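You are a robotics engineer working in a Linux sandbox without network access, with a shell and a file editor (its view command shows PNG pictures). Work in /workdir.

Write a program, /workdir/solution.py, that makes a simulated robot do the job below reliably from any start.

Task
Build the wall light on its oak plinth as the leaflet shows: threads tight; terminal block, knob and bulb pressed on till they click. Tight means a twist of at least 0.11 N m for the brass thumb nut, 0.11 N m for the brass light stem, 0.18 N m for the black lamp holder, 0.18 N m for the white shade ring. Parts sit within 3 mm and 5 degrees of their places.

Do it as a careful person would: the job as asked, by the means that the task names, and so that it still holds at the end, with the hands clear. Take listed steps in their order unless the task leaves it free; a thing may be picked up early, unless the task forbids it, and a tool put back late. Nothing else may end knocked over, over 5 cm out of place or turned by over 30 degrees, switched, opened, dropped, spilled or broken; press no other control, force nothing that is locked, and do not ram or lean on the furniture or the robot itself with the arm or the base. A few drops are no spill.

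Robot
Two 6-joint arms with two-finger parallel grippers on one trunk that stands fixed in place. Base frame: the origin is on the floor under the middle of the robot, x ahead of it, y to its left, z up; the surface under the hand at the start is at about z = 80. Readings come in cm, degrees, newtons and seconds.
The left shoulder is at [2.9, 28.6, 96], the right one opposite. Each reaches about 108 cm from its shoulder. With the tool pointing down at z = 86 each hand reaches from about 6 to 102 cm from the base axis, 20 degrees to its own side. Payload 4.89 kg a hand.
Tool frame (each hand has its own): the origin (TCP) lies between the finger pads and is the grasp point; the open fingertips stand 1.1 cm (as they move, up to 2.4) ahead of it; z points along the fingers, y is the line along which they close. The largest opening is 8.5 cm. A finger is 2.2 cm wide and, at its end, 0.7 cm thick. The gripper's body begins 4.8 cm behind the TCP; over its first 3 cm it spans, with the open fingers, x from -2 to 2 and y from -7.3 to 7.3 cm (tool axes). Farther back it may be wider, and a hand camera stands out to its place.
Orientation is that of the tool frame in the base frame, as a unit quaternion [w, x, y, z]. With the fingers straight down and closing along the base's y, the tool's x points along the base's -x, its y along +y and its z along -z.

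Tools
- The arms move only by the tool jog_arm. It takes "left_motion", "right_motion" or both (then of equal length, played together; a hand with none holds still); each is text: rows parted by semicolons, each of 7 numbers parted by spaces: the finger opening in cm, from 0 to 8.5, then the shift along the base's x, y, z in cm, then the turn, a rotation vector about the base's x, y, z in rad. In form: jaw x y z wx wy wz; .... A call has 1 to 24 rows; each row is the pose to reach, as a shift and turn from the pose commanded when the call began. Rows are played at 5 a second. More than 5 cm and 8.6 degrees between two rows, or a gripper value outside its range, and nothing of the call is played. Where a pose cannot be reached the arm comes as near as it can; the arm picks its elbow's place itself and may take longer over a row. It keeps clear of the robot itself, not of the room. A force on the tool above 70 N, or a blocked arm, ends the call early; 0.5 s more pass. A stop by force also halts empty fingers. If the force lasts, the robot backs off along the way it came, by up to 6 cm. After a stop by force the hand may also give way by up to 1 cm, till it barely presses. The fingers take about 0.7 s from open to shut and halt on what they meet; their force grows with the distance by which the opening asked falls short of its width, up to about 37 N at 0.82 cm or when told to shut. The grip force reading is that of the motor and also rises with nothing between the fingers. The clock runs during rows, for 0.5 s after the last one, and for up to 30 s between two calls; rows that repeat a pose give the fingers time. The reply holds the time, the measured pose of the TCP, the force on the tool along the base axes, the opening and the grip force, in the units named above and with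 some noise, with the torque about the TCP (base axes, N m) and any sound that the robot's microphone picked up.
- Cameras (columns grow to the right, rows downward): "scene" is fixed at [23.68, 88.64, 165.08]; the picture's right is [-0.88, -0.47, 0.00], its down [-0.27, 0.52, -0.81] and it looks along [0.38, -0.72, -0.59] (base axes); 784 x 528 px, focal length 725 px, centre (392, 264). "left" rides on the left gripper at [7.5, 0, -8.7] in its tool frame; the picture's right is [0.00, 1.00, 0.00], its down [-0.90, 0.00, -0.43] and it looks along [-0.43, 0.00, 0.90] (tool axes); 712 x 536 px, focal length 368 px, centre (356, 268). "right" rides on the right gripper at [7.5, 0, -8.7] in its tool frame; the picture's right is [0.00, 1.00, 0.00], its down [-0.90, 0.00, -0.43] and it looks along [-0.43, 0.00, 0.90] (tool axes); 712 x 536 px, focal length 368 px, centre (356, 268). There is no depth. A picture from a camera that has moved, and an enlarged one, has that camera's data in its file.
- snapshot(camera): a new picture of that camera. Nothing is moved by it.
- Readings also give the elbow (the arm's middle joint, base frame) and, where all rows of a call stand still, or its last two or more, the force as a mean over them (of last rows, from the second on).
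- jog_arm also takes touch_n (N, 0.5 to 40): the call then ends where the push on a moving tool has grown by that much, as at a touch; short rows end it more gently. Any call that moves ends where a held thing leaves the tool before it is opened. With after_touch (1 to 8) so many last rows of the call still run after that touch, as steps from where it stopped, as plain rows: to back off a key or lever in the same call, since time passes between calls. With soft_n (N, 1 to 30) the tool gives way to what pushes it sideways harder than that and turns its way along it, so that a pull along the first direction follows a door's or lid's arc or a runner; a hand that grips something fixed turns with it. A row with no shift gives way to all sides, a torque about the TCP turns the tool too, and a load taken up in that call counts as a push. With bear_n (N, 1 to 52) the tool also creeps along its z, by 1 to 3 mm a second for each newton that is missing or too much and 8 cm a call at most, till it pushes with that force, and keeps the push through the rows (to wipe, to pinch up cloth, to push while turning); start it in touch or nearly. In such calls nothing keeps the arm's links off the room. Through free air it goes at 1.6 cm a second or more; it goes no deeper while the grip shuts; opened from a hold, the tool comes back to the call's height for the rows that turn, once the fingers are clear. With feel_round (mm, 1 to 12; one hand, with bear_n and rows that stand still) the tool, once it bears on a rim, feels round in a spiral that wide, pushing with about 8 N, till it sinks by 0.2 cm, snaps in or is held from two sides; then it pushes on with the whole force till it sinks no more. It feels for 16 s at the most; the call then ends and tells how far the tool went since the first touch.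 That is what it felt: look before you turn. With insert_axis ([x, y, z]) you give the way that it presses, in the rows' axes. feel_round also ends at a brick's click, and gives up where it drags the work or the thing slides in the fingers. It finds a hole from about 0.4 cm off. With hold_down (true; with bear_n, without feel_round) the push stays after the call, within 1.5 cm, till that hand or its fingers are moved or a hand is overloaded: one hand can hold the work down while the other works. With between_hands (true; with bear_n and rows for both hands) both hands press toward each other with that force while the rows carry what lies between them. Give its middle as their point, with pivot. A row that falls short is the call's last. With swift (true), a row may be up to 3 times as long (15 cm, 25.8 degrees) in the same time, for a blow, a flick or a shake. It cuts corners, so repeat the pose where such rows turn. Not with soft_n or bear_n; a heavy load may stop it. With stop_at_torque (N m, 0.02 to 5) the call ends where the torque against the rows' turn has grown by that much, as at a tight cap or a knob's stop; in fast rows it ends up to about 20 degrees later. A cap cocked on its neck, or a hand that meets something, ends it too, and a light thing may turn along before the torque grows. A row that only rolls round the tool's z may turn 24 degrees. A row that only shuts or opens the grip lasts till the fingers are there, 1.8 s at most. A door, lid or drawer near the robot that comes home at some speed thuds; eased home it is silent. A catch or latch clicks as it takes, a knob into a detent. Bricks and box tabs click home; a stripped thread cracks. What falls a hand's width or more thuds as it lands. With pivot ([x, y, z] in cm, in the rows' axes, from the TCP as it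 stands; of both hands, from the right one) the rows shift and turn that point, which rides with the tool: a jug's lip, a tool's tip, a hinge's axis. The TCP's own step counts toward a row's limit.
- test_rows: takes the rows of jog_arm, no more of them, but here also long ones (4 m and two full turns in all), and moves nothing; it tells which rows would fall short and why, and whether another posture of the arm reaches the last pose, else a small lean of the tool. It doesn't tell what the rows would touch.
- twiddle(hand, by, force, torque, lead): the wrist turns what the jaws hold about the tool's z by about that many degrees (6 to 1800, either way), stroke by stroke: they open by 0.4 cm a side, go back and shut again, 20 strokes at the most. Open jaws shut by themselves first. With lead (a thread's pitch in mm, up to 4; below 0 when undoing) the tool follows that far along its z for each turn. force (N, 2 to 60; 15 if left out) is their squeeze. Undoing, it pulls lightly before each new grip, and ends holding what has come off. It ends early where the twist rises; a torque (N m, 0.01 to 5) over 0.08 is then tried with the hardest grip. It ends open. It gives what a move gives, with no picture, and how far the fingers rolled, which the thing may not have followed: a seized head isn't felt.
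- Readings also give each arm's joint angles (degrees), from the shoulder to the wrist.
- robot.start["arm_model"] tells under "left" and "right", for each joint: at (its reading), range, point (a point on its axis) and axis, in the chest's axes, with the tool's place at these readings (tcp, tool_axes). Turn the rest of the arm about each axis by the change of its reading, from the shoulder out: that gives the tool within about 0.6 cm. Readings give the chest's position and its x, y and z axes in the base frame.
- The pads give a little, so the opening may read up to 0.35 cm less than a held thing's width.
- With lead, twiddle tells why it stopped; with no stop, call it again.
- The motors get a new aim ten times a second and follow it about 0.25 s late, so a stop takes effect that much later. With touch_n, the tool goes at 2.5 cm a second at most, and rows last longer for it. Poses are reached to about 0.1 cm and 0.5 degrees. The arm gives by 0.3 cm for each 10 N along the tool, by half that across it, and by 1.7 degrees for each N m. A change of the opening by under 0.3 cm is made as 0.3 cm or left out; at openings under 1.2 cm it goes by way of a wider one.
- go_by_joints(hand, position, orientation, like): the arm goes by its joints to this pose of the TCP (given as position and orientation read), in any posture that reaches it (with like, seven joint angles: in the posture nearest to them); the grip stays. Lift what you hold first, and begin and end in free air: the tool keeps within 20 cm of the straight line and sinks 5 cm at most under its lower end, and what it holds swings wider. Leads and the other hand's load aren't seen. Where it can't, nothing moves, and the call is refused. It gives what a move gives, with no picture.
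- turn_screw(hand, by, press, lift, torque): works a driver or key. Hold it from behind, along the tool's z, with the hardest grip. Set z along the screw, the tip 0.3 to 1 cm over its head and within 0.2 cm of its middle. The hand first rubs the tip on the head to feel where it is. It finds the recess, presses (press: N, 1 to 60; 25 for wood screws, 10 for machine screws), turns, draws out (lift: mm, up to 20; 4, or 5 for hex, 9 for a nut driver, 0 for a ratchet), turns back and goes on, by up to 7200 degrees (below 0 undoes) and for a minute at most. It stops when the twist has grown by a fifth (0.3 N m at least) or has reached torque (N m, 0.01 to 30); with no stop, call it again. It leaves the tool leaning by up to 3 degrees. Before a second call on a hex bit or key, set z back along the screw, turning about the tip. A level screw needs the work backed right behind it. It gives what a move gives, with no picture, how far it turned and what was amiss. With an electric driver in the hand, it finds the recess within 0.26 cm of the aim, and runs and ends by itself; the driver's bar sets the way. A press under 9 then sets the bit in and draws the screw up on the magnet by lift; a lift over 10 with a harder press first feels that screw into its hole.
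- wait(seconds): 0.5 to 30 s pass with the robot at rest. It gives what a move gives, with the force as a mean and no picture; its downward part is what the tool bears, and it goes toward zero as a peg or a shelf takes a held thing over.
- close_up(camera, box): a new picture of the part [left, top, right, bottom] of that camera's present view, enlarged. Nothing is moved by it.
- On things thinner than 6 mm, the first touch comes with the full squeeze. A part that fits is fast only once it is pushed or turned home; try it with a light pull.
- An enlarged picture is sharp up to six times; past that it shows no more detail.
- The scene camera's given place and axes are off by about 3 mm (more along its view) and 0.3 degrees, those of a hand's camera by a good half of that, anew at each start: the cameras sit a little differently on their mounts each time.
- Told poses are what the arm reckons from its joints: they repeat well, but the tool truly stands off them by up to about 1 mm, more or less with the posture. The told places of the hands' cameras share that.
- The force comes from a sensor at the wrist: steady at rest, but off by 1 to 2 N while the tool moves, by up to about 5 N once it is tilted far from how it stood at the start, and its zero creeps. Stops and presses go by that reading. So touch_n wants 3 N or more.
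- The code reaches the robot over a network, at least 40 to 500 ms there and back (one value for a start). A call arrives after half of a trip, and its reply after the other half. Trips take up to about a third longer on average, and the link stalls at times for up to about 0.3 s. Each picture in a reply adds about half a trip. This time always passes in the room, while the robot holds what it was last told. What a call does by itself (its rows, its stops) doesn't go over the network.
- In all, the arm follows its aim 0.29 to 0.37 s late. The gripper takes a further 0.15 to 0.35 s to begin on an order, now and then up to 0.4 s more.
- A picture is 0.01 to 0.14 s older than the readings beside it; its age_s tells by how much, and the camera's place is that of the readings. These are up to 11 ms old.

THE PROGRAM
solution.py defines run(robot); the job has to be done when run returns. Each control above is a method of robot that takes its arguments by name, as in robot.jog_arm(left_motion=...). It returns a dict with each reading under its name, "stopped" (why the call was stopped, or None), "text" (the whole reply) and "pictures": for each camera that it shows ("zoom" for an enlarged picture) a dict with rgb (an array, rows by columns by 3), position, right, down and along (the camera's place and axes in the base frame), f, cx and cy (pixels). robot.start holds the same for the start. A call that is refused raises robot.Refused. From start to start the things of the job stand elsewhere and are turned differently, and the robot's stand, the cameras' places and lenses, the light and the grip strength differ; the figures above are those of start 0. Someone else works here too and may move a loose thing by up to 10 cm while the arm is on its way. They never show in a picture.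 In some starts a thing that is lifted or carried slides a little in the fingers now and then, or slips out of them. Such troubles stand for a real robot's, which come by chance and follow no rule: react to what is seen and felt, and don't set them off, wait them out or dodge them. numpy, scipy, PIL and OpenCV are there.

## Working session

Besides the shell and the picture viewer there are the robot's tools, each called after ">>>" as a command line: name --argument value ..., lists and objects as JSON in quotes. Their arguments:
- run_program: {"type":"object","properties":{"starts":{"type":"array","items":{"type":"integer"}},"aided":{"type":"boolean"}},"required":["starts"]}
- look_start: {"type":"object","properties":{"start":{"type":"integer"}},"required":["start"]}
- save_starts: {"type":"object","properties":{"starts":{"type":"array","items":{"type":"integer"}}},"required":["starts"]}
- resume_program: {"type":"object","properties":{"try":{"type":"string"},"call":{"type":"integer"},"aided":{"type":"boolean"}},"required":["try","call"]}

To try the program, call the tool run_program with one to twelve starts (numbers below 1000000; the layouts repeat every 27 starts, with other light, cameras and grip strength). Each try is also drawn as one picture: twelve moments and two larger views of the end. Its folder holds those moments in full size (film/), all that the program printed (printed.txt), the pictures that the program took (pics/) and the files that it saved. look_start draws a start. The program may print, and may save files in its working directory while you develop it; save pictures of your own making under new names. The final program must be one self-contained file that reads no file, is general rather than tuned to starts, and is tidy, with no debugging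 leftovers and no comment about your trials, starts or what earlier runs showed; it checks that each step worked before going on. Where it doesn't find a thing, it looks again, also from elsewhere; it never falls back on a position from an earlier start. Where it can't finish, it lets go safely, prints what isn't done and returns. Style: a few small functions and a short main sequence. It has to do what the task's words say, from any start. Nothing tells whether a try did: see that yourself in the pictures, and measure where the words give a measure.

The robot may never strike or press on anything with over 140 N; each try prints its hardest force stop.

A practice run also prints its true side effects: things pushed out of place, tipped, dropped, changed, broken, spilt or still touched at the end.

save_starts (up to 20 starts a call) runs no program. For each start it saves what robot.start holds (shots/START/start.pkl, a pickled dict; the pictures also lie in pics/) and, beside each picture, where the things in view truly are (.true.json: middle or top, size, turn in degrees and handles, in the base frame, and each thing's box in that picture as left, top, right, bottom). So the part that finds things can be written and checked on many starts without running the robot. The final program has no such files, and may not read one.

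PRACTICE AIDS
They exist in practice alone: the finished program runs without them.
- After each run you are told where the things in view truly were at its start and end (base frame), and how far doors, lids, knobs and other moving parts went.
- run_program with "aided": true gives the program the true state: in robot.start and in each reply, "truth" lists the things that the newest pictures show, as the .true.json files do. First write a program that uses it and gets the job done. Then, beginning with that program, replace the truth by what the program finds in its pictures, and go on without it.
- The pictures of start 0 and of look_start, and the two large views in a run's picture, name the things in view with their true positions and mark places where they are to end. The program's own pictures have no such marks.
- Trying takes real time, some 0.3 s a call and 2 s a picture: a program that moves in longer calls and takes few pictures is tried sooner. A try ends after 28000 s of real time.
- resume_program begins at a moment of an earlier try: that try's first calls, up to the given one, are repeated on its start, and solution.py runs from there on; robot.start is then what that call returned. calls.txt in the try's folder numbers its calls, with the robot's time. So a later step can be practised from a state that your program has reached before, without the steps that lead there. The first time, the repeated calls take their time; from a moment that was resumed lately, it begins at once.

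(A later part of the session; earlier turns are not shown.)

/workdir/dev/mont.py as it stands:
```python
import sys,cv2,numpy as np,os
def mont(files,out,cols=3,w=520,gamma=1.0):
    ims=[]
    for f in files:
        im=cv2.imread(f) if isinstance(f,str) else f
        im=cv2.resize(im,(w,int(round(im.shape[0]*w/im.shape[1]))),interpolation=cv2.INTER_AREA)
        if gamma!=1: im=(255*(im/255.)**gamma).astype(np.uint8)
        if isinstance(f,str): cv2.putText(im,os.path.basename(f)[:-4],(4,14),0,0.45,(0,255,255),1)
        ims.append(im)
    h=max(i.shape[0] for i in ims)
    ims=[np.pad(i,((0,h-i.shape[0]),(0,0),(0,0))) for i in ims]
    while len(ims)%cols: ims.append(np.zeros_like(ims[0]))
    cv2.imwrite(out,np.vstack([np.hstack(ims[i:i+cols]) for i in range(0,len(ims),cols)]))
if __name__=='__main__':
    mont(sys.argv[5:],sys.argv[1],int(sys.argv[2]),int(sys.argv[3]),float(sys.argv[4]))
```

```bash
cd /workdir; grep -v '^  #' runs/014_start1/log.txt | cut -c1-200 | head -230
```

```text
#1 t0 r2 fit 1 calibrate None score 0.83 len 18.1 p[ 53.61  15.72 112.19] tilt 180.0 dir 0 yaw 180.0 moved [-0.17 -0.01  0.08] 0.0 deg
#2 t0 r3 fit 2 calibrate None score 0.85 len 18.1 p[ 49.82 -25.52 115.6 ] tilt 179.9 dir 0 yaw 180.0 moved [-0.05  0.11 -0.02] 0.0 deg
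#2 t0 r3 > complete block
#2 t0 r3 > free_hands
#2 t0 r3 > find_again block
#2 t0 r3 > survey
#36 t44 r66 > note_scene
#36 t44 r99 lamp p[80.87 -2.47 83.1 ] tilt 0.0 dir 0 yaw 90.0 clutter 28594
#36 t44 r99    rose p[86.45 13.55 80.8 ] tilt 0.0 dir 0 yaw 88.1 mid [86.4 13.6 83.3]
#36 t44 r99    shade p[ 84.8  -25.61  80.93] tilt 0.0 dir 0 yaw 0.0 mid [ 84.8 -25.6  82.4]
#36 t44 r99    cup p[76.11 14.95 80.61] tilt 4.0 dir 44 yaw -0.1 mid [76.1 15.  81.3]
#36 t44 r99    stem p[61.19  3.21 80.84] tilt 88.6 dir -75 yaw -74.9 mid [62.1 -0.  80.9]
#36 t44 r99    holder p[ 59.81 -11.18  80.02] tilt 1.7 dir 15 yaw -0.0 mid [ 59.9 -11.2  82.3]
#36 t44 r99    bulb p[ 71.51 -25.12  81.1 ] tilt 0.1 dir 114 yaw -0.0 mid [ 71.5 -25.1  84.3]
#36 t44 r99    ring p[ 68.14 -38.55  80.1 ] tilt 3.2 dir 37 yaw -0.1 mid [ 68.2 -38.5  80.7]
#36 t44 r99    knob p[64.78 -4.28 80.13] tilt 1.9 dir -96 yaw -0.0 mid [64.8 -4.3 81. ]
#36 t44 r99    nut1 p[83.42 24.04 80.55] tilt 9.2 dir 116 yaw 0.4 mid [83.4 24.2 81.4]
#36 t44 r99    nut2 p[62.73 26.95 80.16] tilt 9.3 dir -148 yaw -0.2 mid [62.6 26.9 81. ]
#36 t44 r99    block p[69.68 16.94 81.09] tilt 4.0 dir -72 yaw 66.8 mid [69.7 16.9 81.8]
#36 t44 r99 > examine left block
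#41 t74 r127 identify 3 block score 0.57 len 68.1 p[69.91 16.87 80.92] tilt 1.3 dir 98 yaw -113.7 mid [69.91 16.88 81.64]
#41 t74 r128 fit 4 examine block score 0.53 len 68.8 p[69.91 16.9  80.91] tilt 0.0 dir 0 yaw -113.6 moved [ 0.    0.01 -0.01] 0.1 deg
#41 t74 r128 > pick block
#41 t74 r128 > best_grasp block
#41 t74 r128 grasp left incline 0 width 1.8 shallow False open 3.4000000000000004 direct True
#45 t84 r139 > aim_at_place left
#49 t89 r150 fit 5 check_hold block score 0.48 len 27.9 p[80.82 -2.43 87.85] tilt 0.3 dir 80 yaw -90.2 moved [0.   0.02 0.01] 0.0 deg
#49 t89 r150 fit 6 check_hold block score 0.50 len 27.7 p[80.82 -2.53 87.88] tilt 3.1 dir 91 yaw -90.1 moved [ 0.   -0.08  0.03] 2.8 deg
#49 t89 r151 fit 7 aim_at_place bracket score 0.66 len 86.7 p[80.95 -2.47 83.06] tilt 0.0 dir 0 yaw 90.0 moved [ 0.09 -0.01 -0.04] 0.0 deg
#49 t89 r151 > lower left
#52 t96 r161 < lower True height 0.22 off [-0.   -0.02]
#52 t96 r161 > press left
#53 t98 r164 < press True height 0.09 off [ 0.02 -0.03]
#53 t98 r164 > let_go left
#55 t101 r168 > verify left block
#56 t101 r169 fit 8 verify block score 0.64 len 32.2 p[80.95 -2.43 83.27] tilt 0.2 dir 136 yaw 89.9 moved [-0.01  0.04  0.06] 0.2 deg
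#56 t101 r169 > complete rose
#56 t101 r169 > examine left rose
#60 t106 r179 identify 9 rose score 0.55 len 195.6 p[86.55 13.53 80.77] tilt 0.1 dir -169 yaw 89.9 mid [86.55 13.53 83.27]
#60 t106 r179 fit 10 examine rose score 0.55 len 195.4 p[86.55 13.53 80.77] tilt 0.0 dir 0 yaw 89.9 moved [ 0. -0.  0.] 0.0 deg
#60 t106 r179 > pick rose
#60 t106 r179 > best_grasp rose
#60 t106 r179 grasp left incline 0 width 2.4 shallow False open 4.0 direct True
#64 t115 r191 > aim_at_place left
#68 t120 r202 fit 11 check_hold rose score 0.55 len 65.4 p[80.98 -2.52 87.79] tilt 0.1 dir -96 yaw 89.9 moved [ 0.   -0.01  0.  ] 0.5 deg
#68 t120 r202 fit 12 check_hold rose score 0.55 len 65.4 p[80.98 -2.52 87.79] tilt 0.1 dir -101 yaw 89.8 moved [ 0.   -0.02  0.  ] 0.6 deg
#68 t120 r202 fit 13 aim_at_place bracket score 0.69 len 67.2 p[81.03 -2.48 83.01] tilt 0.0 dir 0 yaw 90.0 moved [ 0.08 -0.01 -0.05] 0.0 deg
#68 t120 r202 > lower left
#71 t129 r218 < lower True height -0.02 off [-0.  0.]
#71 t129 r218 > let_go left
#73 t132 r221 > verify left rose
#74 t132 r223 fit 14 verify rose score 0.53 len 81.0 p[81.03 -2.47 82.98] tilt 0.1 dir -139 yaw 90.0 moved [-0.    0.02 -0.03] 0.1 deg
#74 t132 r223 > complete nut1
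#74 t132 r223 > examine left nut1
#78 t137 r231 identify 15 nut score 0.83 len 22.8 p[83.54 24.27 80.82] tilt 0.5 dir -152 yaw -0.0 mid [83.53 24.26 81.67]
#78 t137 r231 fit 16 examine nut score 0.83 len 22.8 p[83.53 24.26 80.81] tilt 0.0 dir 0 yaw -0.0 moved [ 0.   -0.   -0.01] 0.0 deg
#78 t137 r231 > pick nut1
#78 t137 r231 > best_grasp nut1
#78 t137 r231 grasp left incline 0 width 1.6 shallow False open 3.2 direct True
#82 t144 r240 > aim_at_place left
#86 t151 r255 fit 17 check_hold nut score 0.74 len 9.3 p[81.03  1.15 88.96] tilt 0.4 dir -86 yaw -59.9 moved [-0.    0.01  0.03] 0.1 deg
#86 t151 r255 fit 18 check_hold nut score 0.74 len 9.3 p[81.03  1.16 88.98] tilt 0.4 dir -93 yaw -59.9 moved [-0.    0.01  0.04] 0.2 deg
#86 t151 r255 fit 19 aim_at_place rose score 0.47 len 106.1 p[81.04 -2.59 83.02] tilt 0.0 dir 0 yaw 90.2 moved [ 0.   -0.11  0.02] 0.1 deg
#86 t151 r255 > lower left
#89 t157 r264 < lower True height 0.47 off [-0.01 -0.01]
#89 t157 r264 > screw left
#125 t238 r425 > tighten left
#139 t256 r469 < tighten True height -0.00 off [-0.05  0.05]
#139 t256 r469 > let_go left
#141 t259 r473 > verify left nut1
#142 t259 r474 fit 20 verify nut score 0.80 len 11.4 p[81.    1.1  85.64] tilt 0.2 dir -128 yaw 90.2 moved [-0.03  0.09  0.01] 0.2 deg
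#142 t259 r474 > complete nut2
#142 t259 r474 > examine left nut2
#146 t264 r481 identify 21 nut score 0.80 len 22.8 p[62.85 26.95 79.92] tilt 0.2 dir -94 yaw -0.0 mid [62.85 26.94 80.77]
#146 t264 r481 fit 22 examine nut score 0.79 len 22.8 p[62.85 26.94 79.91] tilt 0.0 dir 0 yaw -0.0 moved [ 0. -0. -0.] 0.0 deg
#146 t264 r481 > pick nut2
#146 t264 r481 > best_grasp nut2
#146 t264 r482 grasp left incline 0 width 1.6 shallow False open 3.2 direct True
#150 t272 r490 > aim_at_place left
#154 t278 r501 fit 23 check_hold nut score 0.77 len 9.4 p[80.98 -6.13 89.03] tilt 0.3 dir 103 yaw -59.6 moved [-0.01  0.02 -0.02] 0.3 deg
#154 t278 r501 fit 24 check_hold nut score 0.77 len 9.4 p[80.99 -6.13 89.02] tilt 0.3 dir 127 yaw -59.6 moved [-0.    0.02 -0.02] 0.4 deg
#154 t278 r501 fit 25 aim_at_place rose score 0.53 len 66.4 p[81.15 -2.7  83.02] tilt 0.0 dir 0 yaw 90.2 moved [ 0.11 -0.1  -0.01] 0.0 deg
#154 t278 r501 > lower left
#158 t286 r518 < lower True height 0.43 off [0.07 0.07]
#158 t286 r518 > screw left
#194 t371 r678 > tighten left
#204 t384 r702 < tighten True height -0.01 off [-0.08  0.06]
#204 t384 r702 > let_go left
#206 t387 r704 > verify left nut2
#207 t387 r706 fit 26 verify nut score 0.80 len 11.5 p[81.08 -6.15 85.63] tilt 0.2 dir -52 yaw 90.2 moved [-0.08  0.14  0.02] 0.2 deg
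#207 t387 r706 > complete knob
#207 t387 r706 > examine right knob
#212 t397 r718 identify 27 knob score 0.67 len 41.4 p[64.85 -4.32 80.  ] tilt 0.2 dir 140 yaw 0.0 mid [64.85 -4.31 80.85]
#212 t397 r718 fit 28 examine knob score 0.67 len 41.4 p[64.85 -4.31 80.  ] tilt 0.0 dir 0 yaw 0.0 moved [-0.  0. -0.] 0.0 deg
#212 t397 r718 > pick knob
#212 t397 r718 > best_grasp knob
#212 t397 r718 grasp right incline 0 width 2.8 shallow False open 4.4 direct True
#216 t406 r728 > aim_at_place right
#220 t411 r739 fit 29 check_hold knob score 0.66 len 18.8 p[ 81.12 -11.48  85.49] tilt 0.2 dir 146 yaw -44.7 moved [ 0.03 -0.05 -0.  ] 0.1 deg
#220 t411 r739 fit 30 check_hold knob score 0.67 len 18.5 p[ 81.12 -11.48  85.49] tilt 0.2 dir 152 yaw -44.7 moved [ 0.04 -0.05 -0.01] 0.1 deg
#220 t411 r739 fit 31 aim_at_place shaft score 0.72 len 19.3 p[ 81.15 -11.26  83.02] tilt 0.0 dir 0 yaw 90.2 moved [-0.02  0.16 -0.  ] 0.0 deg
#220 t411 r739 > lower right
#223 t417 r749 < lower True height 0.15 off [ 0.02 -0.05]
#223 t417 r749 > press right
#224 t419 r754 < press True height 0.04 off [ 0.02 -0.03]
#224 t419 r754 > let_go right
#226 t422 r760 > verify right knob
#227 t422 r762 fit 32 verify knob score 0.73 len 20.6 p[ 81.17 -11.24  83.4 ] tilt 0.3 dir -159 yaw 90.2 moved [0.02 0.02 0.03] 0.3 deg
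#227 t422 r762 > complete stem
#227 t422 r762 > examine left stem
#232 t432 r775 identify 33 stem score 0.61 len 40.0 p[61.4   3.1  80.58] tilt 89.1 dir -76 yaw -75.8 mid [62.21 -0.15 80.63]
#232 t432 r775 > pick stem
#232 t432 r775 > best_grasp stem
#232 t432 r776 grasp left incline 80 width 1.8 shallow False open 3.4000000000000004 direct False
#236 t444 r792 > set_down left
#238 t449 r800 fit 34 check_hold stem score 0.56 len 15.1 p[58.13  4.98 81.81] tilt 0.9 dir -80 yaw 80.0 moved [ 0.01  0.2  -0.23] 1.0 deg
#238 t449 r800 fit 35 check_hold stem score 0.54 len 15.1 p[58.13  4.98 81.78] tilt 1.0 dir -80 yaw 80.1 moved [ 0.01  0.2  -0.25] 1.1 deg
#240 t453 r806 > let_go left
#242 t456 r809 > examine left stem
#246 t462 r819 identify 36 stem score 0.64 len 32.8 p[58.24  4.93 79.78] tilt 0.2 dir -151 yaw -0.0 mid [58.22  4.93 83.13]
#246 t462 r819 fit 37 examine stem score 0.62 len 32.7 p[58.23  4.93 79.75] tilt 0.0 dir 0 yaw -0.0 moved [ 0.01 -0.   -0.03] 0.0 deg
#246 t462 r819 > pick stem
#246 t462 r819 > best_grasp stem
#246 t462 r820 grasp left incline 0 width 1.8 shallow False open 3.4000000000000004 direct True
#250 t472 r833 > aim_at_place left
#254 t477 r843 fit 38 check_hold stem score 0.46 len 13.8 p[81.12 -2.51 89.06] tilt 0.4 dir 177 yaw -0.2 moved [-0.05  0.01  0.  ] 0.2 deg
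#254 t477 r843 fit 39 check_hold stem score 0.46 len 14.2 p[81.21 -2.52 88.79] tilt 2.2 dir -0 yaw -0.3 moved [ 0.05  0.   -0.26] 2.4 deg
#254 t477 r843 fit 40 aim_at_place rose score 0.61 len 110.7 p[81.28 -2.66 82.99] tilt 0.0 dir 0 yaw 90.2 moved [ 0.16 -0.12 -0.03] 0.0 deg
#254 t477 r843 > lower left
#257 t482 r850 < lower True height 0.28 off [0.07 0.02]
#257 t482 r850 > screw left
#278 t532 r936 > tighten left
#285 t543 r957 < tighten True height -0.03 off [0.03 0.04]
#285 t543 r957 > let_go left
#287 t546 r960 > verify left stem
#288 t546 r961 fit 41 verify stem score 0.62 len 14.2 p[81.22 -2.62 86.95] tilt 0.2 dir 89 yaw 90.2 moved [-0.06  0.04 -0.04] 0.2 deg
#288 t546 r961 > complete cup
#288 t546 r961 > examine left cup
#292 t552 r970 identify 42 cup score 0.74 len 89.3 p[76.44 14.92 80.78] tilt 0.1 dir -155 yaw -0.0 mid [76.44 14.92 81.43]
#292 t552 r970 fit 43 examine cup score 0.74 len 89.3 p[76.44 14.92 80.79] tilt 0.0 dir 0 yaw -0.0 moved [-0.    0.    0.01] 0.0 deg
#292 t552 r970 > pick cup
#292 t552 r970 > best_grasp cup
#292 t552 r970 grasp left incline 0 width 4.4 shallow False open 6.0 direct True
#296 t560 r981 > aim_at_place left
#300 t566 r994 fit 44 check_hold cup score 0.66 len 40.6 p[81.27 -2.63 94.69] tilt 0.2 dir -113 yaw -15.2 moved [-0.02  0.01  0.05] 0.4 deg
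#300 t566 r994 fit 45 check_hold cup score 0.66 len 40.8 p[81.27 -2.63 94.7 ] tilt 0.3 dir -106 yaw -15.2 moved [-0.02  0.01  0.06] 0.4 deg
#300 t566 r994 fit 46 aim_at_place stem score 0.63 len 20.1 p[81.32 -2.66 86.91] tilt 0.0 dir 0 yaw 90.2 moved [ 0.04 -0.   -0.08] 0.0 deg
#300 t566 r994 > lower left
#303 t572 r1005 < lower True height 0.06 off [ 0.04 -0.01]
#303 t572 r1005 > let_go left
#305 t574 r1009 > verify left cup
#306 t574 r1010 fit 47 verify cup score 0.74 len 43.9 p[81.33 -2.63 92.49] tilt 0.2 dir -179 yaw 90.2 moved [0.01 0.03 0.08] 0.2 deg
#306 t574 r1010 > complete holder
#306 t574 r1010 > examine right holder
#311 t583 r1023 identify 48 holder score 0.65 len 96.3 p[ 60.01 -11.14  79.97] tilt 0.0 dir 25 yaw 0.0 mid [ 60.01 -11.14  82.22]
#311 t583 r1023 fit 49 examine holder score 0.65 len 96.3 p[ 60.01 -11.14  79.97] tilt 0.0 dir 0 yaw 0.0 moved [ 0.  0. -0.] 0.0 deg
#311 t583 r1023 > pick holder
#311 t583 r1023 > best_grasp holder
#311 t583 r1023 grasp right incline 0 width 2.8 shallow False open 4.4 direct True
#315 t592 r1033 > aim_at_place right
#319 t597 r1046 fit 50 check_hold holder score 0.53 len 37.7 p[81.28 -2.66 94.58] tilt 0.2 dir -85 yaw 0.2 moved [ 0.01  0.02 -0.01] 0.2 deg
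#319 t597 r1046 fit 51 check_hold holder score 0.53 len 37.8 p[81.28 -2.66 94.58] tilt 0.2 dir -74 yaw 0.2 moved [ 0.01  0.02 -0.02] 0.2 deg
#319 t597 r1047 fit 52 aim_at_place stem score 0.59 len 6.7 p[81.36 -2.5  86.9 ] tilt 0.0 dir 0 yaw 90.2 moved [ 0.04  0.15 -0.01] 0.0 deg
#319 t597 r1047 > lower right
#322 t602 r1057 < lower True height 0.61 off [ 0.01 -0.03]
#322 t602 r1057 > screw right
#343 t659 r1191 > tighten right
#352 t673 r1214 < tighten True height 0.21 off [-0.05  0.03]
#352 t673 r1214 > let_go right
#354 t676 r1218 > verify right holder
#355 t676 r1219 fit 53 verify holder score 0.68 len 48.1 p[81.26 -2.49 92.76] tilt 0.0 dir -168 yaw 90.2 moved [-0.11  0.02  0.15] 0.0 deg
#355 t676 r1219 > complete shade
#355 t676 r1219 > examine right shade
#359 t683 r1229 identify 54 shade score 0.75 len 284.1 p[ 84.97 -25.69  80.91] tilt 0.1 dir -169 yaw -0.0 mid [ 84.97 -25.69  82.41]
#359 t683 r1229 fit 55 examine shade score 0.75 len 284.0 p[ 84.97 -25.69  80.91] tilt 0.0 dir 0 yaw -0.0 moved [0.   0.   0.01] 0.0 deg
#359 t683 r1229 > pick shade
#359 t683 r1229 > best_grasp shade
#359 t683 r1229 grasp right incline 0 width 0.5 shallow False open 2.1 direct True
#363 t690 r1241 ! pick it slipped out of the fingers
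#363 t690 r1241 > free_hands
#363 t690 r1241 > let_go right
#365 t693 r1244 > find_again shade
#369 t699 r1254 > examine right shade
#373 t705 r1267 identify 56 shade score 0.76 len 283.7 p[ 84.98 -25.04  80.91] tilt 0.1 dir -136 yaw -0.0 mid [ 84.98 -25.05  82.41]
#373 t705 r1267 fit 57 examine shade score 0.75 len 283.6 p[ 84.97 -25.04  80.92] tilt 0.0 dir 0 yaw -0.0 moved [-0.    0.    0.01] 0.0 deg
#373 t705 r1267 > pick shade
#373 t705 r1267 > best_grasp shade
#373 t705 r1267 grasp right incline 0 width 0.5 shallow False open 2.1 direct True
#377 t712 r1281 ! pick it slipped out of the fingers
#377 t712 r1281 > free_hands
#377 t712 r1281 > let_go right
#379 t715 r1285 > find_again shade
#383 t721 r1296 > examine right shade
#387 t727 r1305 identify 58 shade score 0.76 len 285.6 p[ 85.03 -24.45  80.91] tilt 0.1 dir 177 yaw -0.0 mid [ 85.02 -24.45  82.41]
#387 t727 r1305 fit 59 examine shade score 0.75 len 285.5 p[ 85.02 -24.45  80.92] tilt 0.0 dir 0 yaw -0.0 moved [ 0.   -0.    0.01] 0.0 deg
#387 t727 r1305 > pick shade
#387 t727 r1305 > best_grasp shade
#387 t727 r1305 grasp right incline 0 width 0.5 shallow False open 2.1 direct True
#391 t734 r1315 ! pick it slipped out of the fingers
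#391 t734 r1315 > free_hands
#391 t734 r1315 > let_go right
#393 t737 r1317 > find_again shade
#397 t741 r1326 > examine right shade
#401 t745 r1333 identify 60 shade score 0.76 len 285.8 p[ 84.97 -23.77  80.92] tilt 0.0 dir -119 yaw -0.0 mid [ 84.97 -23.77  82.42]
#401 t745 r1333 fit 61 examine shade score 0.76 len 285.8 p[ 84.96 -23.77  80.92] tilt 0.0 dir 0 yaw -0.0 moved [-0.  0.  0.] 0.0 deg
#401 t745 r1333 > pick shade
#401 t745 r1333 > best_grasp shade
#401 t745 r1333 grasp right incline 0 width 0.5 shallow False open 2.1 direct True
#405 t753 r1347 ! pick it slipped out of the fingers
#405 t753 r1347 > free_hands
#405 t753 r1347 > let_go right
#407 t756 r1351 > find_again shade
#411 t760 r1361 > examine right shade
#415 t764 r1369 identify 62 shade score 0.76 len 285.3 p[ 85.03 -23.02  80.91] tilt 0.1 dir -120 yaw -0.0 mid [ 85.03 -23.02  82.41]
#415 t764 r1369 fit 63 examine shade score 0.76 len 285.2 p[ 85.03 -23.02  80.91] tilt 0.0 dir 0 yaw -0.0 moved [-0.  0.  0.] 0.0 deg
#415 t764 r1369 > pick shade
#415 t764 r1369 > best_grasp shade
#415 t764 r1369 grasp right incline 0 width 0.5 shallow False open 2.1 direct True
#419 t772 r1381 > aim_at_place right
#423 t778 r1396 fit 64 check_hold shade score 0.38 len 78.5 p[81.32 -2.59 97.91] tilt 0.9 dir 140 yaw 15.4 moved [-0.04 -0.06 -0.24] 1.1 deg
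#423 t778 r1396 fit 65 check_hold shade score 0.51 len 77.6 p[81.31 -2.69 97.98] tilt 0.8 dir 119 yaw 15.4 moved [-0.05 -0.17 -0.17] 1.1 deg
#423 t778 r1396 fit 66 aim_at_place holder score 0.56 len 69.1 p[81.36 -2.51 92.78] tilt 0.0 dir 0 yaw 90.2 moved [-0.   -0.    0.18] 0.0 deg
#423 t778 r1396 > lower right
#426 t785 r1412 < lower True height -0.06 off [ 0.   -0.05]
#426 t785 r1412 > let_go right
#428 t787 r1417 > verify right shade
#429 t787 r1418 fit 67 verify shade score 0.64 len 99.4 p[81.38 -2.53 95.32] tilt 0.2 dir 171 yaw 90.2 moved [ 0.02 -0.02  0.04] 0.2 deg
#429 t787 r1418 > complete ring
#429 t787 r1418 > examine right ring
#433 t793 r1428 identify 68 ring score 0.60 len 88.2 p[ 68.28 -38.6   80.  ] tilt 0.1 dir 174 yaw -0.0 mid [ 68.28 -38.6   80.6 ]
```

```bash
cd /workdir; f=runs/014_start1/log.txt; grep -v '^  #' $f | cut -c1-200 | sed -n 231,300p; echo; awk '/> pick shade/{c++} c==1' $f | head -12 | cut -c1-330; echo; awk '/> pick shade/{c++} c==5' $f | head -22 | cut -c1-330; echo;  awk '/> pick bulb/{c++} c==1' $f | head -60 | cut -c1-330
```

```text
#433 t793 r1428 fit 69 examine ring score 0.60 len 88.2 p[ 68.27 -38.6   80.  ] tilt 0.0 dir 0 yaw -0.0 moved [-0.  0.  0.] 0.0 deg
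#433 t793 r1428 > pick ring
#433 t793 r1428 > best_grasp ring
#433 t793 r1428 grasp right incline 0 width 4.2 shallow False open 5.800000000000001 direct True
#437 t803 r1443 > aim_at_place right
#441 t809 r1458 fit 70 check_hold ring score 0.52 len 41.1 p[81.35 -2.51 98.29] tilt 0.4 dir -60 yaw 30.0 moved [-0.01  0.02  0.04] 0.2 deg
#441 t809 r1458 fit 71 check_hold ring score 0.52 len 41.1 p[81.35 -2.5  98.3 ] tilt 0.5 dir -70 yaw 30.0 moved [-0.02  0.02  0.05] 0.3 deg
#441 t809 r1458 fit 72 aim_at_place holder score 0.65 len 49.7 p[81.35 -2.55 92.8 ] tilt 0.0 dir 0 yaw 90.2 moved [-0.01 -0.05  0.02] 0.0 deg
#441 t809 r1458 > lower right
#444 t815 r1471 < lower True height 0.66 off [-0.    0.01]
#444 t815 r1471 > screw right
#465 t868 r1586 > tighten right
#472 t877 r1601 < tighten True height 0.16 off [-0.04 -0.01]
#472 t877 r1601 > let_go right
#474 t880 r1604 > verify right ring
#475 t880 r1605 fit 73 verify ring score 0.62 len 43.1 p[81.29 -2.56 95.52] tilt 0.2 dir 166 yaw 90.2 moved [-0.06 -0.    0.07] 0.2 deg
#475 t880 r1605 > complete bulb
#475 t880 r1605 > examine right bulb
#480 t889 r1616 identify 74 bulb score 0.93 len 28.5 p[ 72.85 -23.74  81.31] tilt 26.7 dir -128 yaw -120.1 mid [ 71.95 -24.86  84.17]
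#480 t889 r1616 > pick bulb
#480 t889 r1616 > best_grasp bulb
#480 t889 r1616 grasp right incline 0 width 4.5 shallow False open 6.1 direct True
#484 t899 r1627 > aim_at_place right
#488 t905 r1638 fit 75 check_hold bulb score 0.43 len 16.3 p[81.39 -2.54 98.33] tilt 1.0 dir -167 yaw 75.3 moved [0.02 0.01 0.06] 1.0 deg
#488 t905 r1638 fit 76 check_hold bulb score 0.47 len 14.5 p[81.57 -2.49 98.35] tilt 3.7 dir -166 yaw 75.4 moved [0.2  0.06 0.07] 3.7 deg
#488 t905 r1638 fit 77 aim_at_place holder score 0.55 len 48.1 p[81.35 -2.55 92.81] tilt 0.0 dir 0 yaw 90.2 moved [0.01 0.01 0.  ] 0.0 deg
#488 t905 r1638 > lower right
#492 t913 r1652 < lower True height 0.44 off [-0.39  0.12]
#492 t913 r1652 > press right
#495 t919 r1665 < press False height 0.23 off [-0.3  -0.08]
#496 t920 r1668 > aim_at_place right
#500 t924 r1676 fit 78 check_hold bulb score 0.44 len 16.3 p[81.4  -2.57 98.36] tilt 0.1 dir 148 yaw 75.2 moved [0.01 0.01 0.06] 0.1 deg
#500 t924 r1676 fit 79 check_hold bulb score 0.49 len 14.5 p[81.59 -2.5  98.37] tilt 2.9 dir -160 yaw 75.4 moved [0.19 0.08 0.08] 2.8 deg
#500 t924 r1676 fit 80 aim_at_place holder score 0.53 len 48.2 p[81.34 -2.55 92.8 ] tilt 0.0 dir 0 yaw 90.2 moved [-0.01 -0.   -0.  ] 0.0 deg
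#500 t924 r1676 > lower right
#503 t930 r1685 < lower True height 0.37 off [-0.09  0.02]
#503 t930 r1685 > press right
#506 t935 r1700 < press False height -0.97 off [-0.    0.03]
#507 t937 r1704 > aim_at_place right
#511 t941 r1712 fit 81 check_hold bulb score 0.42 len 16.3 p[81.4  -2.52 98.46] tilt 0.4 dir 178 yaw 75.3 moved [0.05 0.02 0.14] 0.4 deg
#511 t941 r1712 fit 82 check_hold bulb score 0.46 len 14.5 p[81.6  -2.47 98.49] tilt 3.4 dir -166 yaw 75.5 moved [0.25 0.08 0.17] 3.3 deg
#511 t941 r1712 fit 83 aim_at_place holder score 0.51 len 49.2 p[81.32 -2.55 92.79] tilt 0.0 dir 0 yaw 90.2 moved [-0.03 -0.   -0.01] 0.0 deg
#511 t941 r1712 > lower right
#514 t947 r1719 < lower True height -0.42 off [-0.    0.05]
#514 t947 r1719 > press right
#517 t952 r1731 < press False height -0.84 off [ 0.06 -0.05]
#518 t954 r1734 > free_hands
#518 t954 r1734 > let_go right
#520 t957 r1737 > find_again bulb
#524 t961 r1744 > survey
#558 t1008 r1808 > note_scene
#558 t1008 r1810 ! note_scene the plinth is not in sight
#558 t1008 r1810 ! survey the plinth is not in sight
#558 t1008 r1810 ! find_again the plinth is not in sight
#558 t1008 r1810 > free_hands
#558 t1008 r1810 > find_again bulb
#562 t1015 r1819 > survey
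#596 t1062 r1890 > note_scene
#596 t1062 r1892 ! note_scene the plinth is not in sight
#596 t1062 r1892 ! survey the plinth is not in sight
#596 t1062 r1892 ! find_again the plinth is not in sight
#596 t1062 r1892 > free_hands
#596 t1062 r1892 > find_again bulb
#600 t1069 r1902 > survey
#634 t1116 r1976 > note_scene
#634 t1116 r1977 ! note_scene the plinth is not in sight
#634 t1116 r1977 ! survey the plinth is not in sight
#634 t1116 r1977 ! find_again the plinth is not in sight
#634 t1116 r1977 > free_hands
#634 t1116 r1977 > find_again bulb

#359 t683 r1229 > pick shade
#359 t683 r1229 > best_grasp shade
#359 t683 r1229 grasp right incline 0 width 0.5 shallow False open 2.1 direct True
  #360 t685 (2s) r n4 [2.10 0.49 4.72 -5.46 -0.12 0.01 0.01]  -> p[84.97, -18.12, 87.8] tilt6.5 j6 10 gap2.08 g0 F[-0.5, 0.3, 0.2] M[-0.01, -0.07, 0.0]  right joints allow a turn about the tool's z of: [160.0, -180.0]
  #361 t687 (2s) r n7 [2.10 -0.00 -0.32 -2.80 0.00 0.00 0.00] {'touch_n': 6} -> p[84.98, -18.48, 85.0] tilt6.5 j6 10 gap2.08 g0 F[-0.2, 0.1, 0.6] M[0.0, -0.02, -0.01]  right joints allow a turn about the tool's z of: [160.0, -180.0]
  #362 t689 (4s) r n1 [0.00 0.00 0.00 0.00 0.00 0.00 0.00]  -> p[84.98, -18.5, 85.02] tilt6.7 j6 10 gap0.24 g33 F[-0.8, -0.8, 1.6] M[-0.06, -0.01, 0.01]  right joints allow a turn about the tool's z of: [160.0, -180.0]
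  #363 t690 (3s) r n5 [0.00 0.00 0.32 3.80 0.00 0.00 0.00]  -> p[84.97, -18.12, 88.83] tilt6.8 j6 10 gap0.24 g33 F[-0.9, -0.1, -1.0] M[0.12, -0.11, 0.0]  right joints allow a turn about the tool's z of: [160.0, -180.0]
#363 t690 r1241 ! pick it slipped out of the fingers
#363 t690 r1241 > free_hands
#363 t690 r1241 > let_go right
  #364 t692 (2s) r n1 [1.50 0.00 0.00 0.00 0.00 0.00 0.00]  -> p[84.97, -18.12, 88.83] tilt6.8 j6 10 gap1.48 g0 F[-0.7, -0.1, 0.2] M[0.02, -0.09, -0.01]  right joints allow a turn about the tool's z of: [160.0, -180.0]
  #365 t693 (1s) r n4 [1.50 0.00 0.32 2.80 0.00 0.00 0.00]  -> p[84.98, -17.81, 91.63] tilt6.8 j6 10 gap1.48 g0 F[-0.2, 0.0, 0.0] M[0.01, -0.02, -0.02]  right joints allow a turn about the tool's z of: [160.0, -180.0]

#415 t764 r1369 > pick shade
#415 t764 r1369 > best_grasp shade
#415 t764 r1369 grasp right incline 0 width 0.5 shallow False open 2.1 direct True
  #416 t767 (2s) r n5 [2.10 -1.62 -10.09 -5.45 0.11 -0.01 -0.26]  -> p[83.13, -30.33, 87.85] tilt6.9 j6 12 gap2.08 g0 F[0.5, -0.1, 0.6] M[0.0, 0.08, -0.01]  right joints allow a turn about the tool's z of: [160.0, -180.0]
  #417 t769 (2s) r n7 [2.10 0.08 0.31 -2.80 0.00 0.00 0.00] {'touch_n': 6} -> p[83.15, -29.97, 85.06] tilt6.9 j6 12 gap2.08 g0 F[0.3, 0.5, 0.9] M[-0.08, 0.04, 0.01]  right joints allow a turn about the tool's z of: [160.0, -180.0]
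  #418 t770 (3s) r n1 [0.00 0.00 0.00 0.00 0.00 0.00 0.00]  -> p[83.18, -29.95, 84.97] tilt7.0 j6 12 gap0.48 g36 F[1.3, 1.3, 1.5] M[-0.06, 0.1, -0.06]  right joints allow a turn about the tool's z of: [160.0, -180.0]
  #419 t772 (4s) r n5 [0.00 -0.12 -0.40 3.84 -0.01 -0.00 -0.00]  -> p[83.06, -30.39, 88.81] tilt6.3 j6 12 gap0.48 g37 F[0.4, 0.4, -0.6] M[-0.14, 0.09, -0.02]  right joints allow a turn about the tool's z of: [160.0, -180.0]
#419 t772 r1381 > aim_at_place right
  #420 t776 (8s) r n13 [0.00 2.81 25.55 15.96 0.02 -0.07 0.26]  -> p[85.88, -4.84, 104.78] tilt8.6 j6 14 gap0.48 g37 F[0.8, 0.5, -0.6] M[-0.14, 0.11, 0.01]  right joints allow a turn about the tool's z of: [160.0, -190.0]
  #422 t778 (4s) r n4 [0.00 -4.50 -4.94 -2.58 -0.02 0.07 0.00]  -> p[81.37, -9.82, 102.22] tilt6.8 j6 12 gap0.48 g37 F[0.3, 0.3, -0.3] M[-0.13, 0.06, 0.02]  right joints allow a turn about the tool's z of: [160.0, -180.0]
#423 t778 r1396 fit 64 check_hold shade score 0.38 len 78.5 p[81.32 -2.59 97.91] tilt 0.9 dir 140 yaw 15.4 moved [-0.04 -0.06 -0.24] 1.1 deg
#423 t778 r1396 fit 65 check_hold shade score 0.51 len 77.6 p[81.31 -2.69 97.98] tilt 0.8 dir 119 yaw 15.4 moved [-0.05 -0.17 -0.17] 1.1 deg
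#423 t778 r1396 fit 66 aim_at_place holder score 0.56 len 69.1 p[81.36 -2.51 92.78] tilt 0.0 dir 0 yaw 90.2 moved [-0.   -0.    0.18] 0.0 deg
#423 t778 r1396 > lower right
  #424 t779 (3s) r n3 [0.00 0.05 0.14 0.21 0.01 0.01 -0.00]  -> p[81.45, -9.68, 102.43] tilt7.5 j6 12 gap0.48 g37 F[0.3, -0.2, -0.5] M[-0.08, 0.04, 0.01]  right joints allow a turn about the tool's z of: [160.0, -180.0]
  #425 t783 (8s) r n16 [0.00 0.00 0.00 -3.40 0.00 0.00 0.00] {'touch_n': 3} -> p[81.49, -9.68, 99.4] tilt7.5 j6 12 gap0.48 g36 F[0.3, 0.4, -0.1] M[-0.15, 0.05, 0.03] stopped in row 16 (right hand): the force on the tool changed by as much as was asked; the commanded pose now lies on the row's line, as far along as the tool got r
  #426 t785 (5s) r n4 [0.00 0.00 0.00 0.00 0.00 0.00 0.00] {'bear_n': 4} -> p[81.5, -9.69, 99.36] tilt7.6 j6 12 gap0.48 g37 F[0.2, -0.4, 3.1] M[0.01, 0.01, 0.02]  right joints allow a turn about the tool's z of: [160.0, -180.0]
#426 t785 r1412 < lower True height -0.06 off [ 0.   -0.05]
#426 t785 r1412 > let_go right
  #427 t786 (3s) r n1 [1.50 0.00 0.00 0.00 0.00 0.00 0.00]  -> p[81.47, -9.61, 99.22] tilt7.6 j6 12 gap1.48 g0 F[0.0, 0.3, 1.3] M[-0.05, 0.01, 0.01]  right joints allow a turn about the tool's z of: [160.0, -180.0]
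  #428 t787 (2s) r n4 [1.50 0.02 -0.37 2.75 0.00 0.00 0.00]  -> p[81.45, -10.04, 101.95] tilt7.6 j6 11 gap1.48 g0 F[0.4, 0.3, 1.0] M[-0.04, 0.07, 0.0]  right joints allow a turn about the tool's z of: [160.0, -180.0]
#428 t787 r1417 > verify right shade

#480 t889 r1616 > pick bulb
#480 t889 r1616 > best_grasp bulb
#480 t889 r1616 grasp right incline 0 width 4.5 shallow False open 6.1 direct True
  #481 t892 (2s) r n6 [6.10 -2.77 -4.88 -0.77 0.39 -0.26 -0.14]  -> p[70.05, -27.27, 90.27] tilt26.5 j6 4 gap6.12 g0 F[1.4, 0.3, 1.4] M[-0.08, 0.23, 0.07]  right joints allow a turn about the tool's z of: [170.0, -180.0]
  #482 t895 (2s) r n11 [6.10 1.37 1.73 -4.38 0.00 0.00 0.00] {'touch_n': 6} -> p[71.47, -25.54, 85.88] tilt26.5 j6 6 gap6.12 g0 F[2.0, 0.8, 1.9] M[-0.18, 0.31, 0.08]  right joints allow a turn about the tool's z of: [170.0, -180.0]
  #483 t897 (3s) r n1 [0.00 0.00 0.00 0.00 0.00 0.00 0.00]  -> p[71.47, -25.55, 85.91] tilt26.5 j6 6 gap4.48 g38 F[2.1, 0.6, 2.0] M[-0.16, 0.34, 0.1]  right joints allow a turn about the tool's z of: [170.0, -180.0]
  #484 t899 (3s) r n6 [0.00 -1.37 -1.73 5.38 0.00 0.00 0.00]  -> p[70.07, -27.31, 91.28] tilt26.5 j6 4 gap4.48 g38 F[1.5, 1.0, 1.4] M[-0.17, 0.26, 0.04]  right joints allow a turn about the tool's z of: [170.0, -180.0]
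#484 t899 r1627 > aim_at_place right
  #485 t903 (5s) r n14 [0.00 15.66 25.91 14.17 -0.37 0.04 0.38]  -> p[85.72, -1.34, 105.45] tilt9.9 j6 3 gap4.48 g38 F[0.4, 0.3, 0.5] M[-0.02, 0.08, 0.0]  right joints allow a turn about the tool's z of: [170.0, -170.0]
  #487 t905 (2s) r n4 [0.00 -4.34 -1.18 -2.00 -0.08 0.16 -0.00]  -> p[81.37, -2.54, 103.45] tilt0.1 j6 3 gap4.48 g38 F[0.1, 0.1, 1.0] M[0.0, 0.03, 0.01]  right joints allow a turn about the tool's z of: [170.0, -170.0]
#488 t905 r1638 fit 75 check_hold bulb score 0.43 len 16.3 p[81.39 -2.54 98.33] tilt 1.0 dir -167 yaw 75.3 moved [0.02 0.01 0.06] 1.0 deg
#488 t905 r1638 fit 76 check_hold bulb score 0.47 len 14.5 p[81.57 -2.49 98.35] tilt 3.7 dir -166 yaw 75.4 moved [0.2  0.06 0.07] 3.7 deg
#488 t905 r1638 fit 77 aim_at_place holder score 0.55 len 48.1 p[81.35 -2.55 92.81] tilt 0.0 dir 0 yaw 90.2 moved [0.01 0.01 0.  ] 0.0 deg
#488 t905 r1638 > lower right
  #489 t906 (2s) r n3 [0.00 0.05 0.01 -0.03 -0.00 0.02 -0.00]  -> p[81.44, -2.52, 103.38] tilt1.1 j6 3 gap4.48 g38 F[0.2, 0.3, 0.9] M[-0.04, 0.04, 0.0]  right joints allow a turn about the tool's z of: [170.0, -170.0]
  #490 t908 (3s) r n11 [0.00 0.00 0.00 -2.40 0.00 0.00 0.00] {'touch_n': 3} -> p[81.43, -2.51, 102.26] tilt1.1 j6 3 gap4.48 g38 F[-0.2, -0.4, 1.5] M[0.05, 0.0, 0.0] stopped in row 7 (right hand): the force on the tool changed by as much as was asked; the commanded pose now lies on the row's line, as far along as the tool got rig
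  #491 t910 (3s) r n4 [0.00 0.00 0.00 0.00 0.00 0.00 0.00] {'bear_n': 4} -> p[81.4, -2.54, 102.24] tilt1.0 j6 3 gap4.48 g38 F[-0.2, -0.1, 3.5] M[-0.05, -0.03, 0.01]  right joints allow a turn about the tool's z of: [170.0, -170.0]
  #492 t913 (7s) r n4 [0.00 0.00 0.00 0.00 0.00 0.00 0.00] {'bear_n': 8, 'feel_round': 3, 'insert_axis': [0, 0, -1]} -> p[81.35, -2.83, 101.61] tilt2.1 j6 3 gap4.48 g38 F[0.5, 0.8, 2.5] M[-0.06, 0.03, 0.01] stopped in row 4 (right hand): it sank and bears again, or is held from two sides; the commanded pose is now the measured o
#492 t913 r1652 < lower True height 0.44 off [-0.39  0.12]
#492 t913 r1652 > press right
  #493 t915 (4s) r n6 [0.00 0.00 0.00 0.00 0.00 0.00 0.00] {'bear_n': 20, 'insert_axis': [0, 0, -1]} -> p[81.33, -2.82, 101.57] tilt1.8 j6 4 gap4.48 g39 F[2.2, 1.4, 21.6] M[-0.23, 0.02, 0.03]  right joints allow a turn about the tool's z of: [170.0, -170.0]
  #494 t917 (5s) r n6 [0.00 0.00 0.00 0.00 0.00 0.00 0.00] {'bear_n': 26, 'insert_axis': [0, 0, -1]} -> p[81.33, -2.83, 101.56] tilt1.8 j6 4 gap4.48 g38 F[2.9, 1.5, 24.7] M[-0.27, 0.04, 0.03]  right joints allow a turn about the tool's z of: [170.0, -170.0]
  #495 t919 (4s) r n6 [0.00 0.00 0.00 0.00 0.00 0.00 0.00] {'bear_n': 32, 'insert_axis': [0, 0, -1]} -> p[81.45, -2.72, 101.4] tilt1.6 j6 4 gap4.48 g39 F[5.0, 3.5, 30.7] M[-0.34, -0.03, 0.07]  right joints allow a turn about the tool's z of: [170.0, -170.0]
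#495 t919 r1665 < press False height 0.23 off [-0.3  -0.08]
  #496 t920 (3s) r n5 [0.00 0.00 0.00 2.02 0.00 0.00 0.00]  -> p[81.32, -2.82, 101.78] tilt2.0 j6 3 gap4.48 g38 F[-0.4, 0.1, 0.6] M[0.0, -0.05, 0.0]  right joints allow a turn about the tool's z of: [170.0, -170.0]
#496 t920 r1668 > aim_at_place right
  #497 t922 (3s) r n6 [0.00 4.44 1.47 3.56 0.10 -0.16 0.00]  -> p[85.77, -1.41, 105.35] tilt8.8 j6 3 gap4.48 g38 F[0.4, 0.2, 1.1] M[-0.04, 0.08, 0.0]  right joints allow a turn about the tool's z of: [170.0, -170.0]
  #499 t924 (2s) r n4 [0.00 -4.34 -1.18 -1.92 -0.08 0.16 0.00]  -> p[81.45, -2.55, 103.41] tilt1.0 j6 3 gap4.48 g38 F[0.1, 0.1, 0.9] M[0.0, 0.02, -0.01]  right joints allow a turn about the tool's z of: [170.0, -170.0]
#500 t924 r1676 fit 78 check_hold bulb score 0.44 len 16.3 p[81.4  -2.57 98.36] tilt 0.1 dir 148 yaw 75.2 moved [0.01 0.01 0.06] 0.1 deg
#500 t924 r1676 fit 79 check_hold bulb score 0.49 len 14.5 p[81.59 -2.5  98.37] tilt 2.9 dir -160 yaw 75.4 moved [0.19 0.08 0.08] 2.8 deg
#500 t924 r1676 fit 80 aim_at_place holder score 0.53 len 48.2 p[81.34 -2.55 92.8 ] tilt 0.0 dir 0 yaw 90.2 moved [-0.01 -0.   -0.  ] 0.0 deg
#500 t924 r1676 > lower right
  #501 t926 (2s) r n3 [0.00 -0.04 0.02 -0.05 0.00 0.00 -0.00]  -> p[81.44, -2.57, 103.31] tilt1.0 j6 3 gap4.48 g38 F[-0.3, 0.0, 0.7] M[0.02, -0.03, 0.01]  right joints allow a turn about the tool's z of: [170.0, -170.0]
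  #502 t928 (4s) r n11 [0.00 0.00 0.00 -2.40 0.00 0.00 0.00] {'touch_n': 3} -> p[81.41, -2.63, 101.52] tilt1.0 j6 3 gap4.48 g38 F[-0.3, -1.0, 1.5] M[0.02, 0.03, 0.01] stopped in row 11 (right hand): the force on the tool changed by as much as was asked; the commanded pose now lies on the row's line, as far along as the tool got 
  #503 t930 (3s) r n4 [0.00 0.00 0.00 0.00 0.00 0.00 0.00] {'bear_n': 4} -> p[81.4, -2.62, 101.48] tilt1.2 j6 3 gap4.48 g38 F[-0.9, -3.5, 3.0] M[-0.2, 0.1, 0.01]  right joints allow a turn about the tool's z of: [170.0, -170.0]
#503 t930 r1685 < lower True height 0.37 off [-0.09  0.02]
#503 t930 r1685 > press right
  #504 t932 (5s) r n6 [0.00 0.00 0.00 0.00 0.00 0.00 0.00] {'bear_n': 20, 'insert_axis': [0, 0, -1]} -> p[81.41, -2.62, 101.41] tilt0.7 j6 3 gap4.48 g38 F[2.9, -1.0, 18.9] M[-0.29, 0.02, 0.05]  right joints allow a turn about the tool's z of: [170.0, -170.0]
  #505 t934 (5s) r n6 [0.00 0.00 0.00 0.00 0.00 0.00 0.00] {'bear_n': 26, 'insert_axis': [0, 0, -1]} -> p[81.47, -2.55, 101.31] tilt0.7 j6 3 gap4.48 g38 F[5.3, 0.1, 24.5] M[-0.35, 0.03, 0.08]  right joints allow a turn about the tool's z of: [170.0, -170.0]
  #506 t935 (5s) r n6 [0.00 0.00 0.00 0.00 0.00 0.00 0.00] {'bear_n': 32, 'insert_axis': [0, 0, -1]} -> p[81.35, -2.54, 100.14] tilt0.7 j6 3 gap4.48 g38 F[-2.5, -1.7, 24.1] M[-0.19, 0.1, 0.06]  right joints allow a turn about the tool's z of: [170.0, -170.0]
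#506 t935 r1700 < press False height -0.97 off [-0.    0.03]
  #507 t937 (4s) r n6 [0.00 0.00 0.00 3.22 0.00 0.00 0.00]  -> p[81.42, -2.55, 102.07] tilt1.1 j6 3 gap4.48 g38 F[0.0, -0.3, 0.1] M[0.06, 0.02, -0.01]  right joints allow a turn about the tool's z of: [170.0, -170.0]
#507 t937 r1704 > aim_at_place right
  #508 t939 (2s) r n4 [0.00 4.33 1.20 3.20 0.08 -0.16 -0.00]  -> p[85.78, -1.34, 105.34] tilt8.9 j6 3 gap4.48 g37 F[0.2, -0.1, 0.9] M[-0.01, 0.06, -0.01]  right joints allow a turn about the tool's z of: [170.0, -170.0]
  #510 t941 (2s) r n4 [0.00 -4.34 -1.18 -1.92 -0.08 0.16 -0.00]  -> p[81.4, -2.51, 103.38] tilt1.0 j6 3 gap4.48 g38 F[0.1, 0.0, 0.6] M[0.02, 0.04, 0.0]  right joints allow a turn about the tool's z of: [170.0, -170.0]
#511 t941 r1712 fit 81 check_hold bulb score 0.42 len 16.3 p[81.4  -2.52 98.46] tilt 0.4 dir 178 yaw 75.3 moved [0.05 0.02 0.14] 0.4 deg
#511 t941 r1712 fit 82 check_hold bulb score 0.46 len 14.5 p[81.6  -2.47 98.49] tilt 3.4 dir -166 yaw 75.5 moved [0.25 0.08 0.17] 3.3 deg
#511 t941 r1712 fit 83 aim_at_place holder score 0.51 len 49.2 p[81.32 -2.55 92.79] tilt 0.0 dir 0 yaw 90.2 moved [-0.03 -0.   -0.01] 0.0 deg
#511 t941 r1712 > lower right
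  #512 t942 (2s) r n3 [0.00 -0.04 -0.03 -0.17 0.00 0.01 -0.00]  -> p[81.33, -2.55, 103.19] tilt1.5 j6 4 gap4.48 g38 F[-0.2, 0.0, 0.7] M[0.01, -0.02, 0.0]  right joints allow a turn about the tool's z of: [170.0, -170.0]
  #513 t945 (4s) r n11 [0.00 0.00 0.00 -2.40 0.00 0.00 0.00] {'touch_n': 3} -> p[81.35, -2.53, 100.81] tilt1.5 j6 4 gap4.48 g38 F[-0.1, -0.5, 0.9] M[0.07, 0.0, 0.0]  right joints allow a turn about the tool's z of: [170.0, -170.0]
  #514 t947 (2s) r n4 [0.00 0.00 0.00 0.00 0.00 0.00 0.00] {'bear_n': 4} -> p[81.32, -2.56, 100.54] tilt1.5 j6 4 gap4.48 g38 F[-0.2, 0.1, 1.0] M[0.0, -0.01, 0.02]  right joints allow a turn about the tool's z of: [170.0, -170.0]
#514 t947 r1719 < lower True height -0.42 off [-0.    0.05]
#514 t947 r1719 > press right
  #515 t949 (4s) r n6 [0.00 0.00 0.00 0.00 0.00 0.00 0.00] {'bear_n': 20, 'insert_axis': [0, 0, -1]} -> p[81.34, -2.53, 100.13] tilt1.0 j6 4 gap4.48 g38 F[-0.1, -0.4, 19.4] M[0.04, 0.05, 0.0]  right joints allow a turn about the tool's z of: [170.0, -170.0]
  #516 t950 (4s) r n6 [0.00 0.00 0.00 0.00 0.00 0.00 0.00] {'bear_n': 26, 'insert_axis': [0, 0, -1]} -> p[81.35, -2.52, 100.13] tilt0.9 j6 4 gap4.48 g38 F[-0.5, -0.4, 24.4] M[-0.01, 0.05, -0.01]  right joints allow a turn about the tool's z of: [170.0, -170.0]
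  #517 t952 (4s) r n6 [0.00 0.00 0.00 0.00 0.00 0.00 0.00] {'bear_n': 32, 'insert_axis': [0, 0, -1]} -> p[81.35, -2.52, 100.12] tilt0.7 j6 4 gap4.48 g38 F[-1.1, -0.9, 31.7] M[0.01, 0.03, 0.0]  right joints allow a turn about the tool's z of: [170.0, -170.0]
#517 t952 r1731 < press False height -0.84 off [ 0.06 -0.05]
  #518 t954 (3s) r n6 [0.00 0.00 0.00 3.09 0.00 0.00 0.00]  -> p[81.35, -2.52, 101.38] tilt1.5 j6 4 gap4.48 g38 F[0.5, 0.0, 0.3] M[0.01, 0.07, 0.01]  right joints allow a turn about the tool's z of: [170.0, -170.0]
#518 t954 r1734 > free_hands
```

```bash
cd /workdir; r=runs/014_start1/ov; python3 dev/mont.py /tmp/m.png 2 840 1 $r/074*.jpg runs/014_start16/ov/*identify_bulb.jpg runs/014_start4/ov/*identify_bulb.jpg $r/077*.jpg $r/075*.jpg; ls $r | tail -24; grep -h 'identify.*bulb' runs/014*/log.txt
```

```text
072_0441_aim_at_place_holder.jpg
072_0441_aim_at_place_holder.pkl
073_0475_verify_ring.jpg
073_0475_verify_ring.pkl
074_0480_identify_bulb.jpg
074_0480_identify_bulb.pkl
075_0488_check_hold_bulb.jpg
075_0488_check_hold_bulb.pkl
076_0488_check_hold_bulb.jpg
076_0488_check_hold_bulb.pkl
077_0488_aim_at_place_holder.jpg
077_0488_aim_at_place_holder.pkl
078_0500_check_hold_bulb.jpg
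078_0500_check_hold_bulb.pkl
079_0500_check_hold_bulb.jpg
079_0500_check_hold_bulb.pkl
080_0500_aim_at_place_holder.jpg
080_0500_aim_at_place_holder.pkl
081_0511_check_hold_bulb.jpg
081_0511_check_hold_bulb.pkl
082_0511_check_hold_bulb.jpg
082_0511_check_hold_bulb.pkl
083_0511_aim_at_place_holder.jpg
083_0511_aim_at_place_holder.pkl
#480 t889 r1616 identify 74 bulb score 0.93 len 28.5 p[ 72.85 -23.74  81.31] tilt 26.7 dir -128 yaw -120.1 mid [ 71.95 -24.86  84.17]
#420 t844 r1594 identify 66 bulb score 0.92 len 28.5 p[ 68.95 -21.33  81.79] tilt 40.1 dir 154 yaw 148.5 mid [ 67.1  -20.44  84.24]
#581 t1139 r2159 identify 84 bulb score 0.93 len 28.5 p[ 74.01 -31.37  81.8 ] tilt 40.8 dir 153 yaw 148.4 mid [ 72.15 -30.43  84.22]
```

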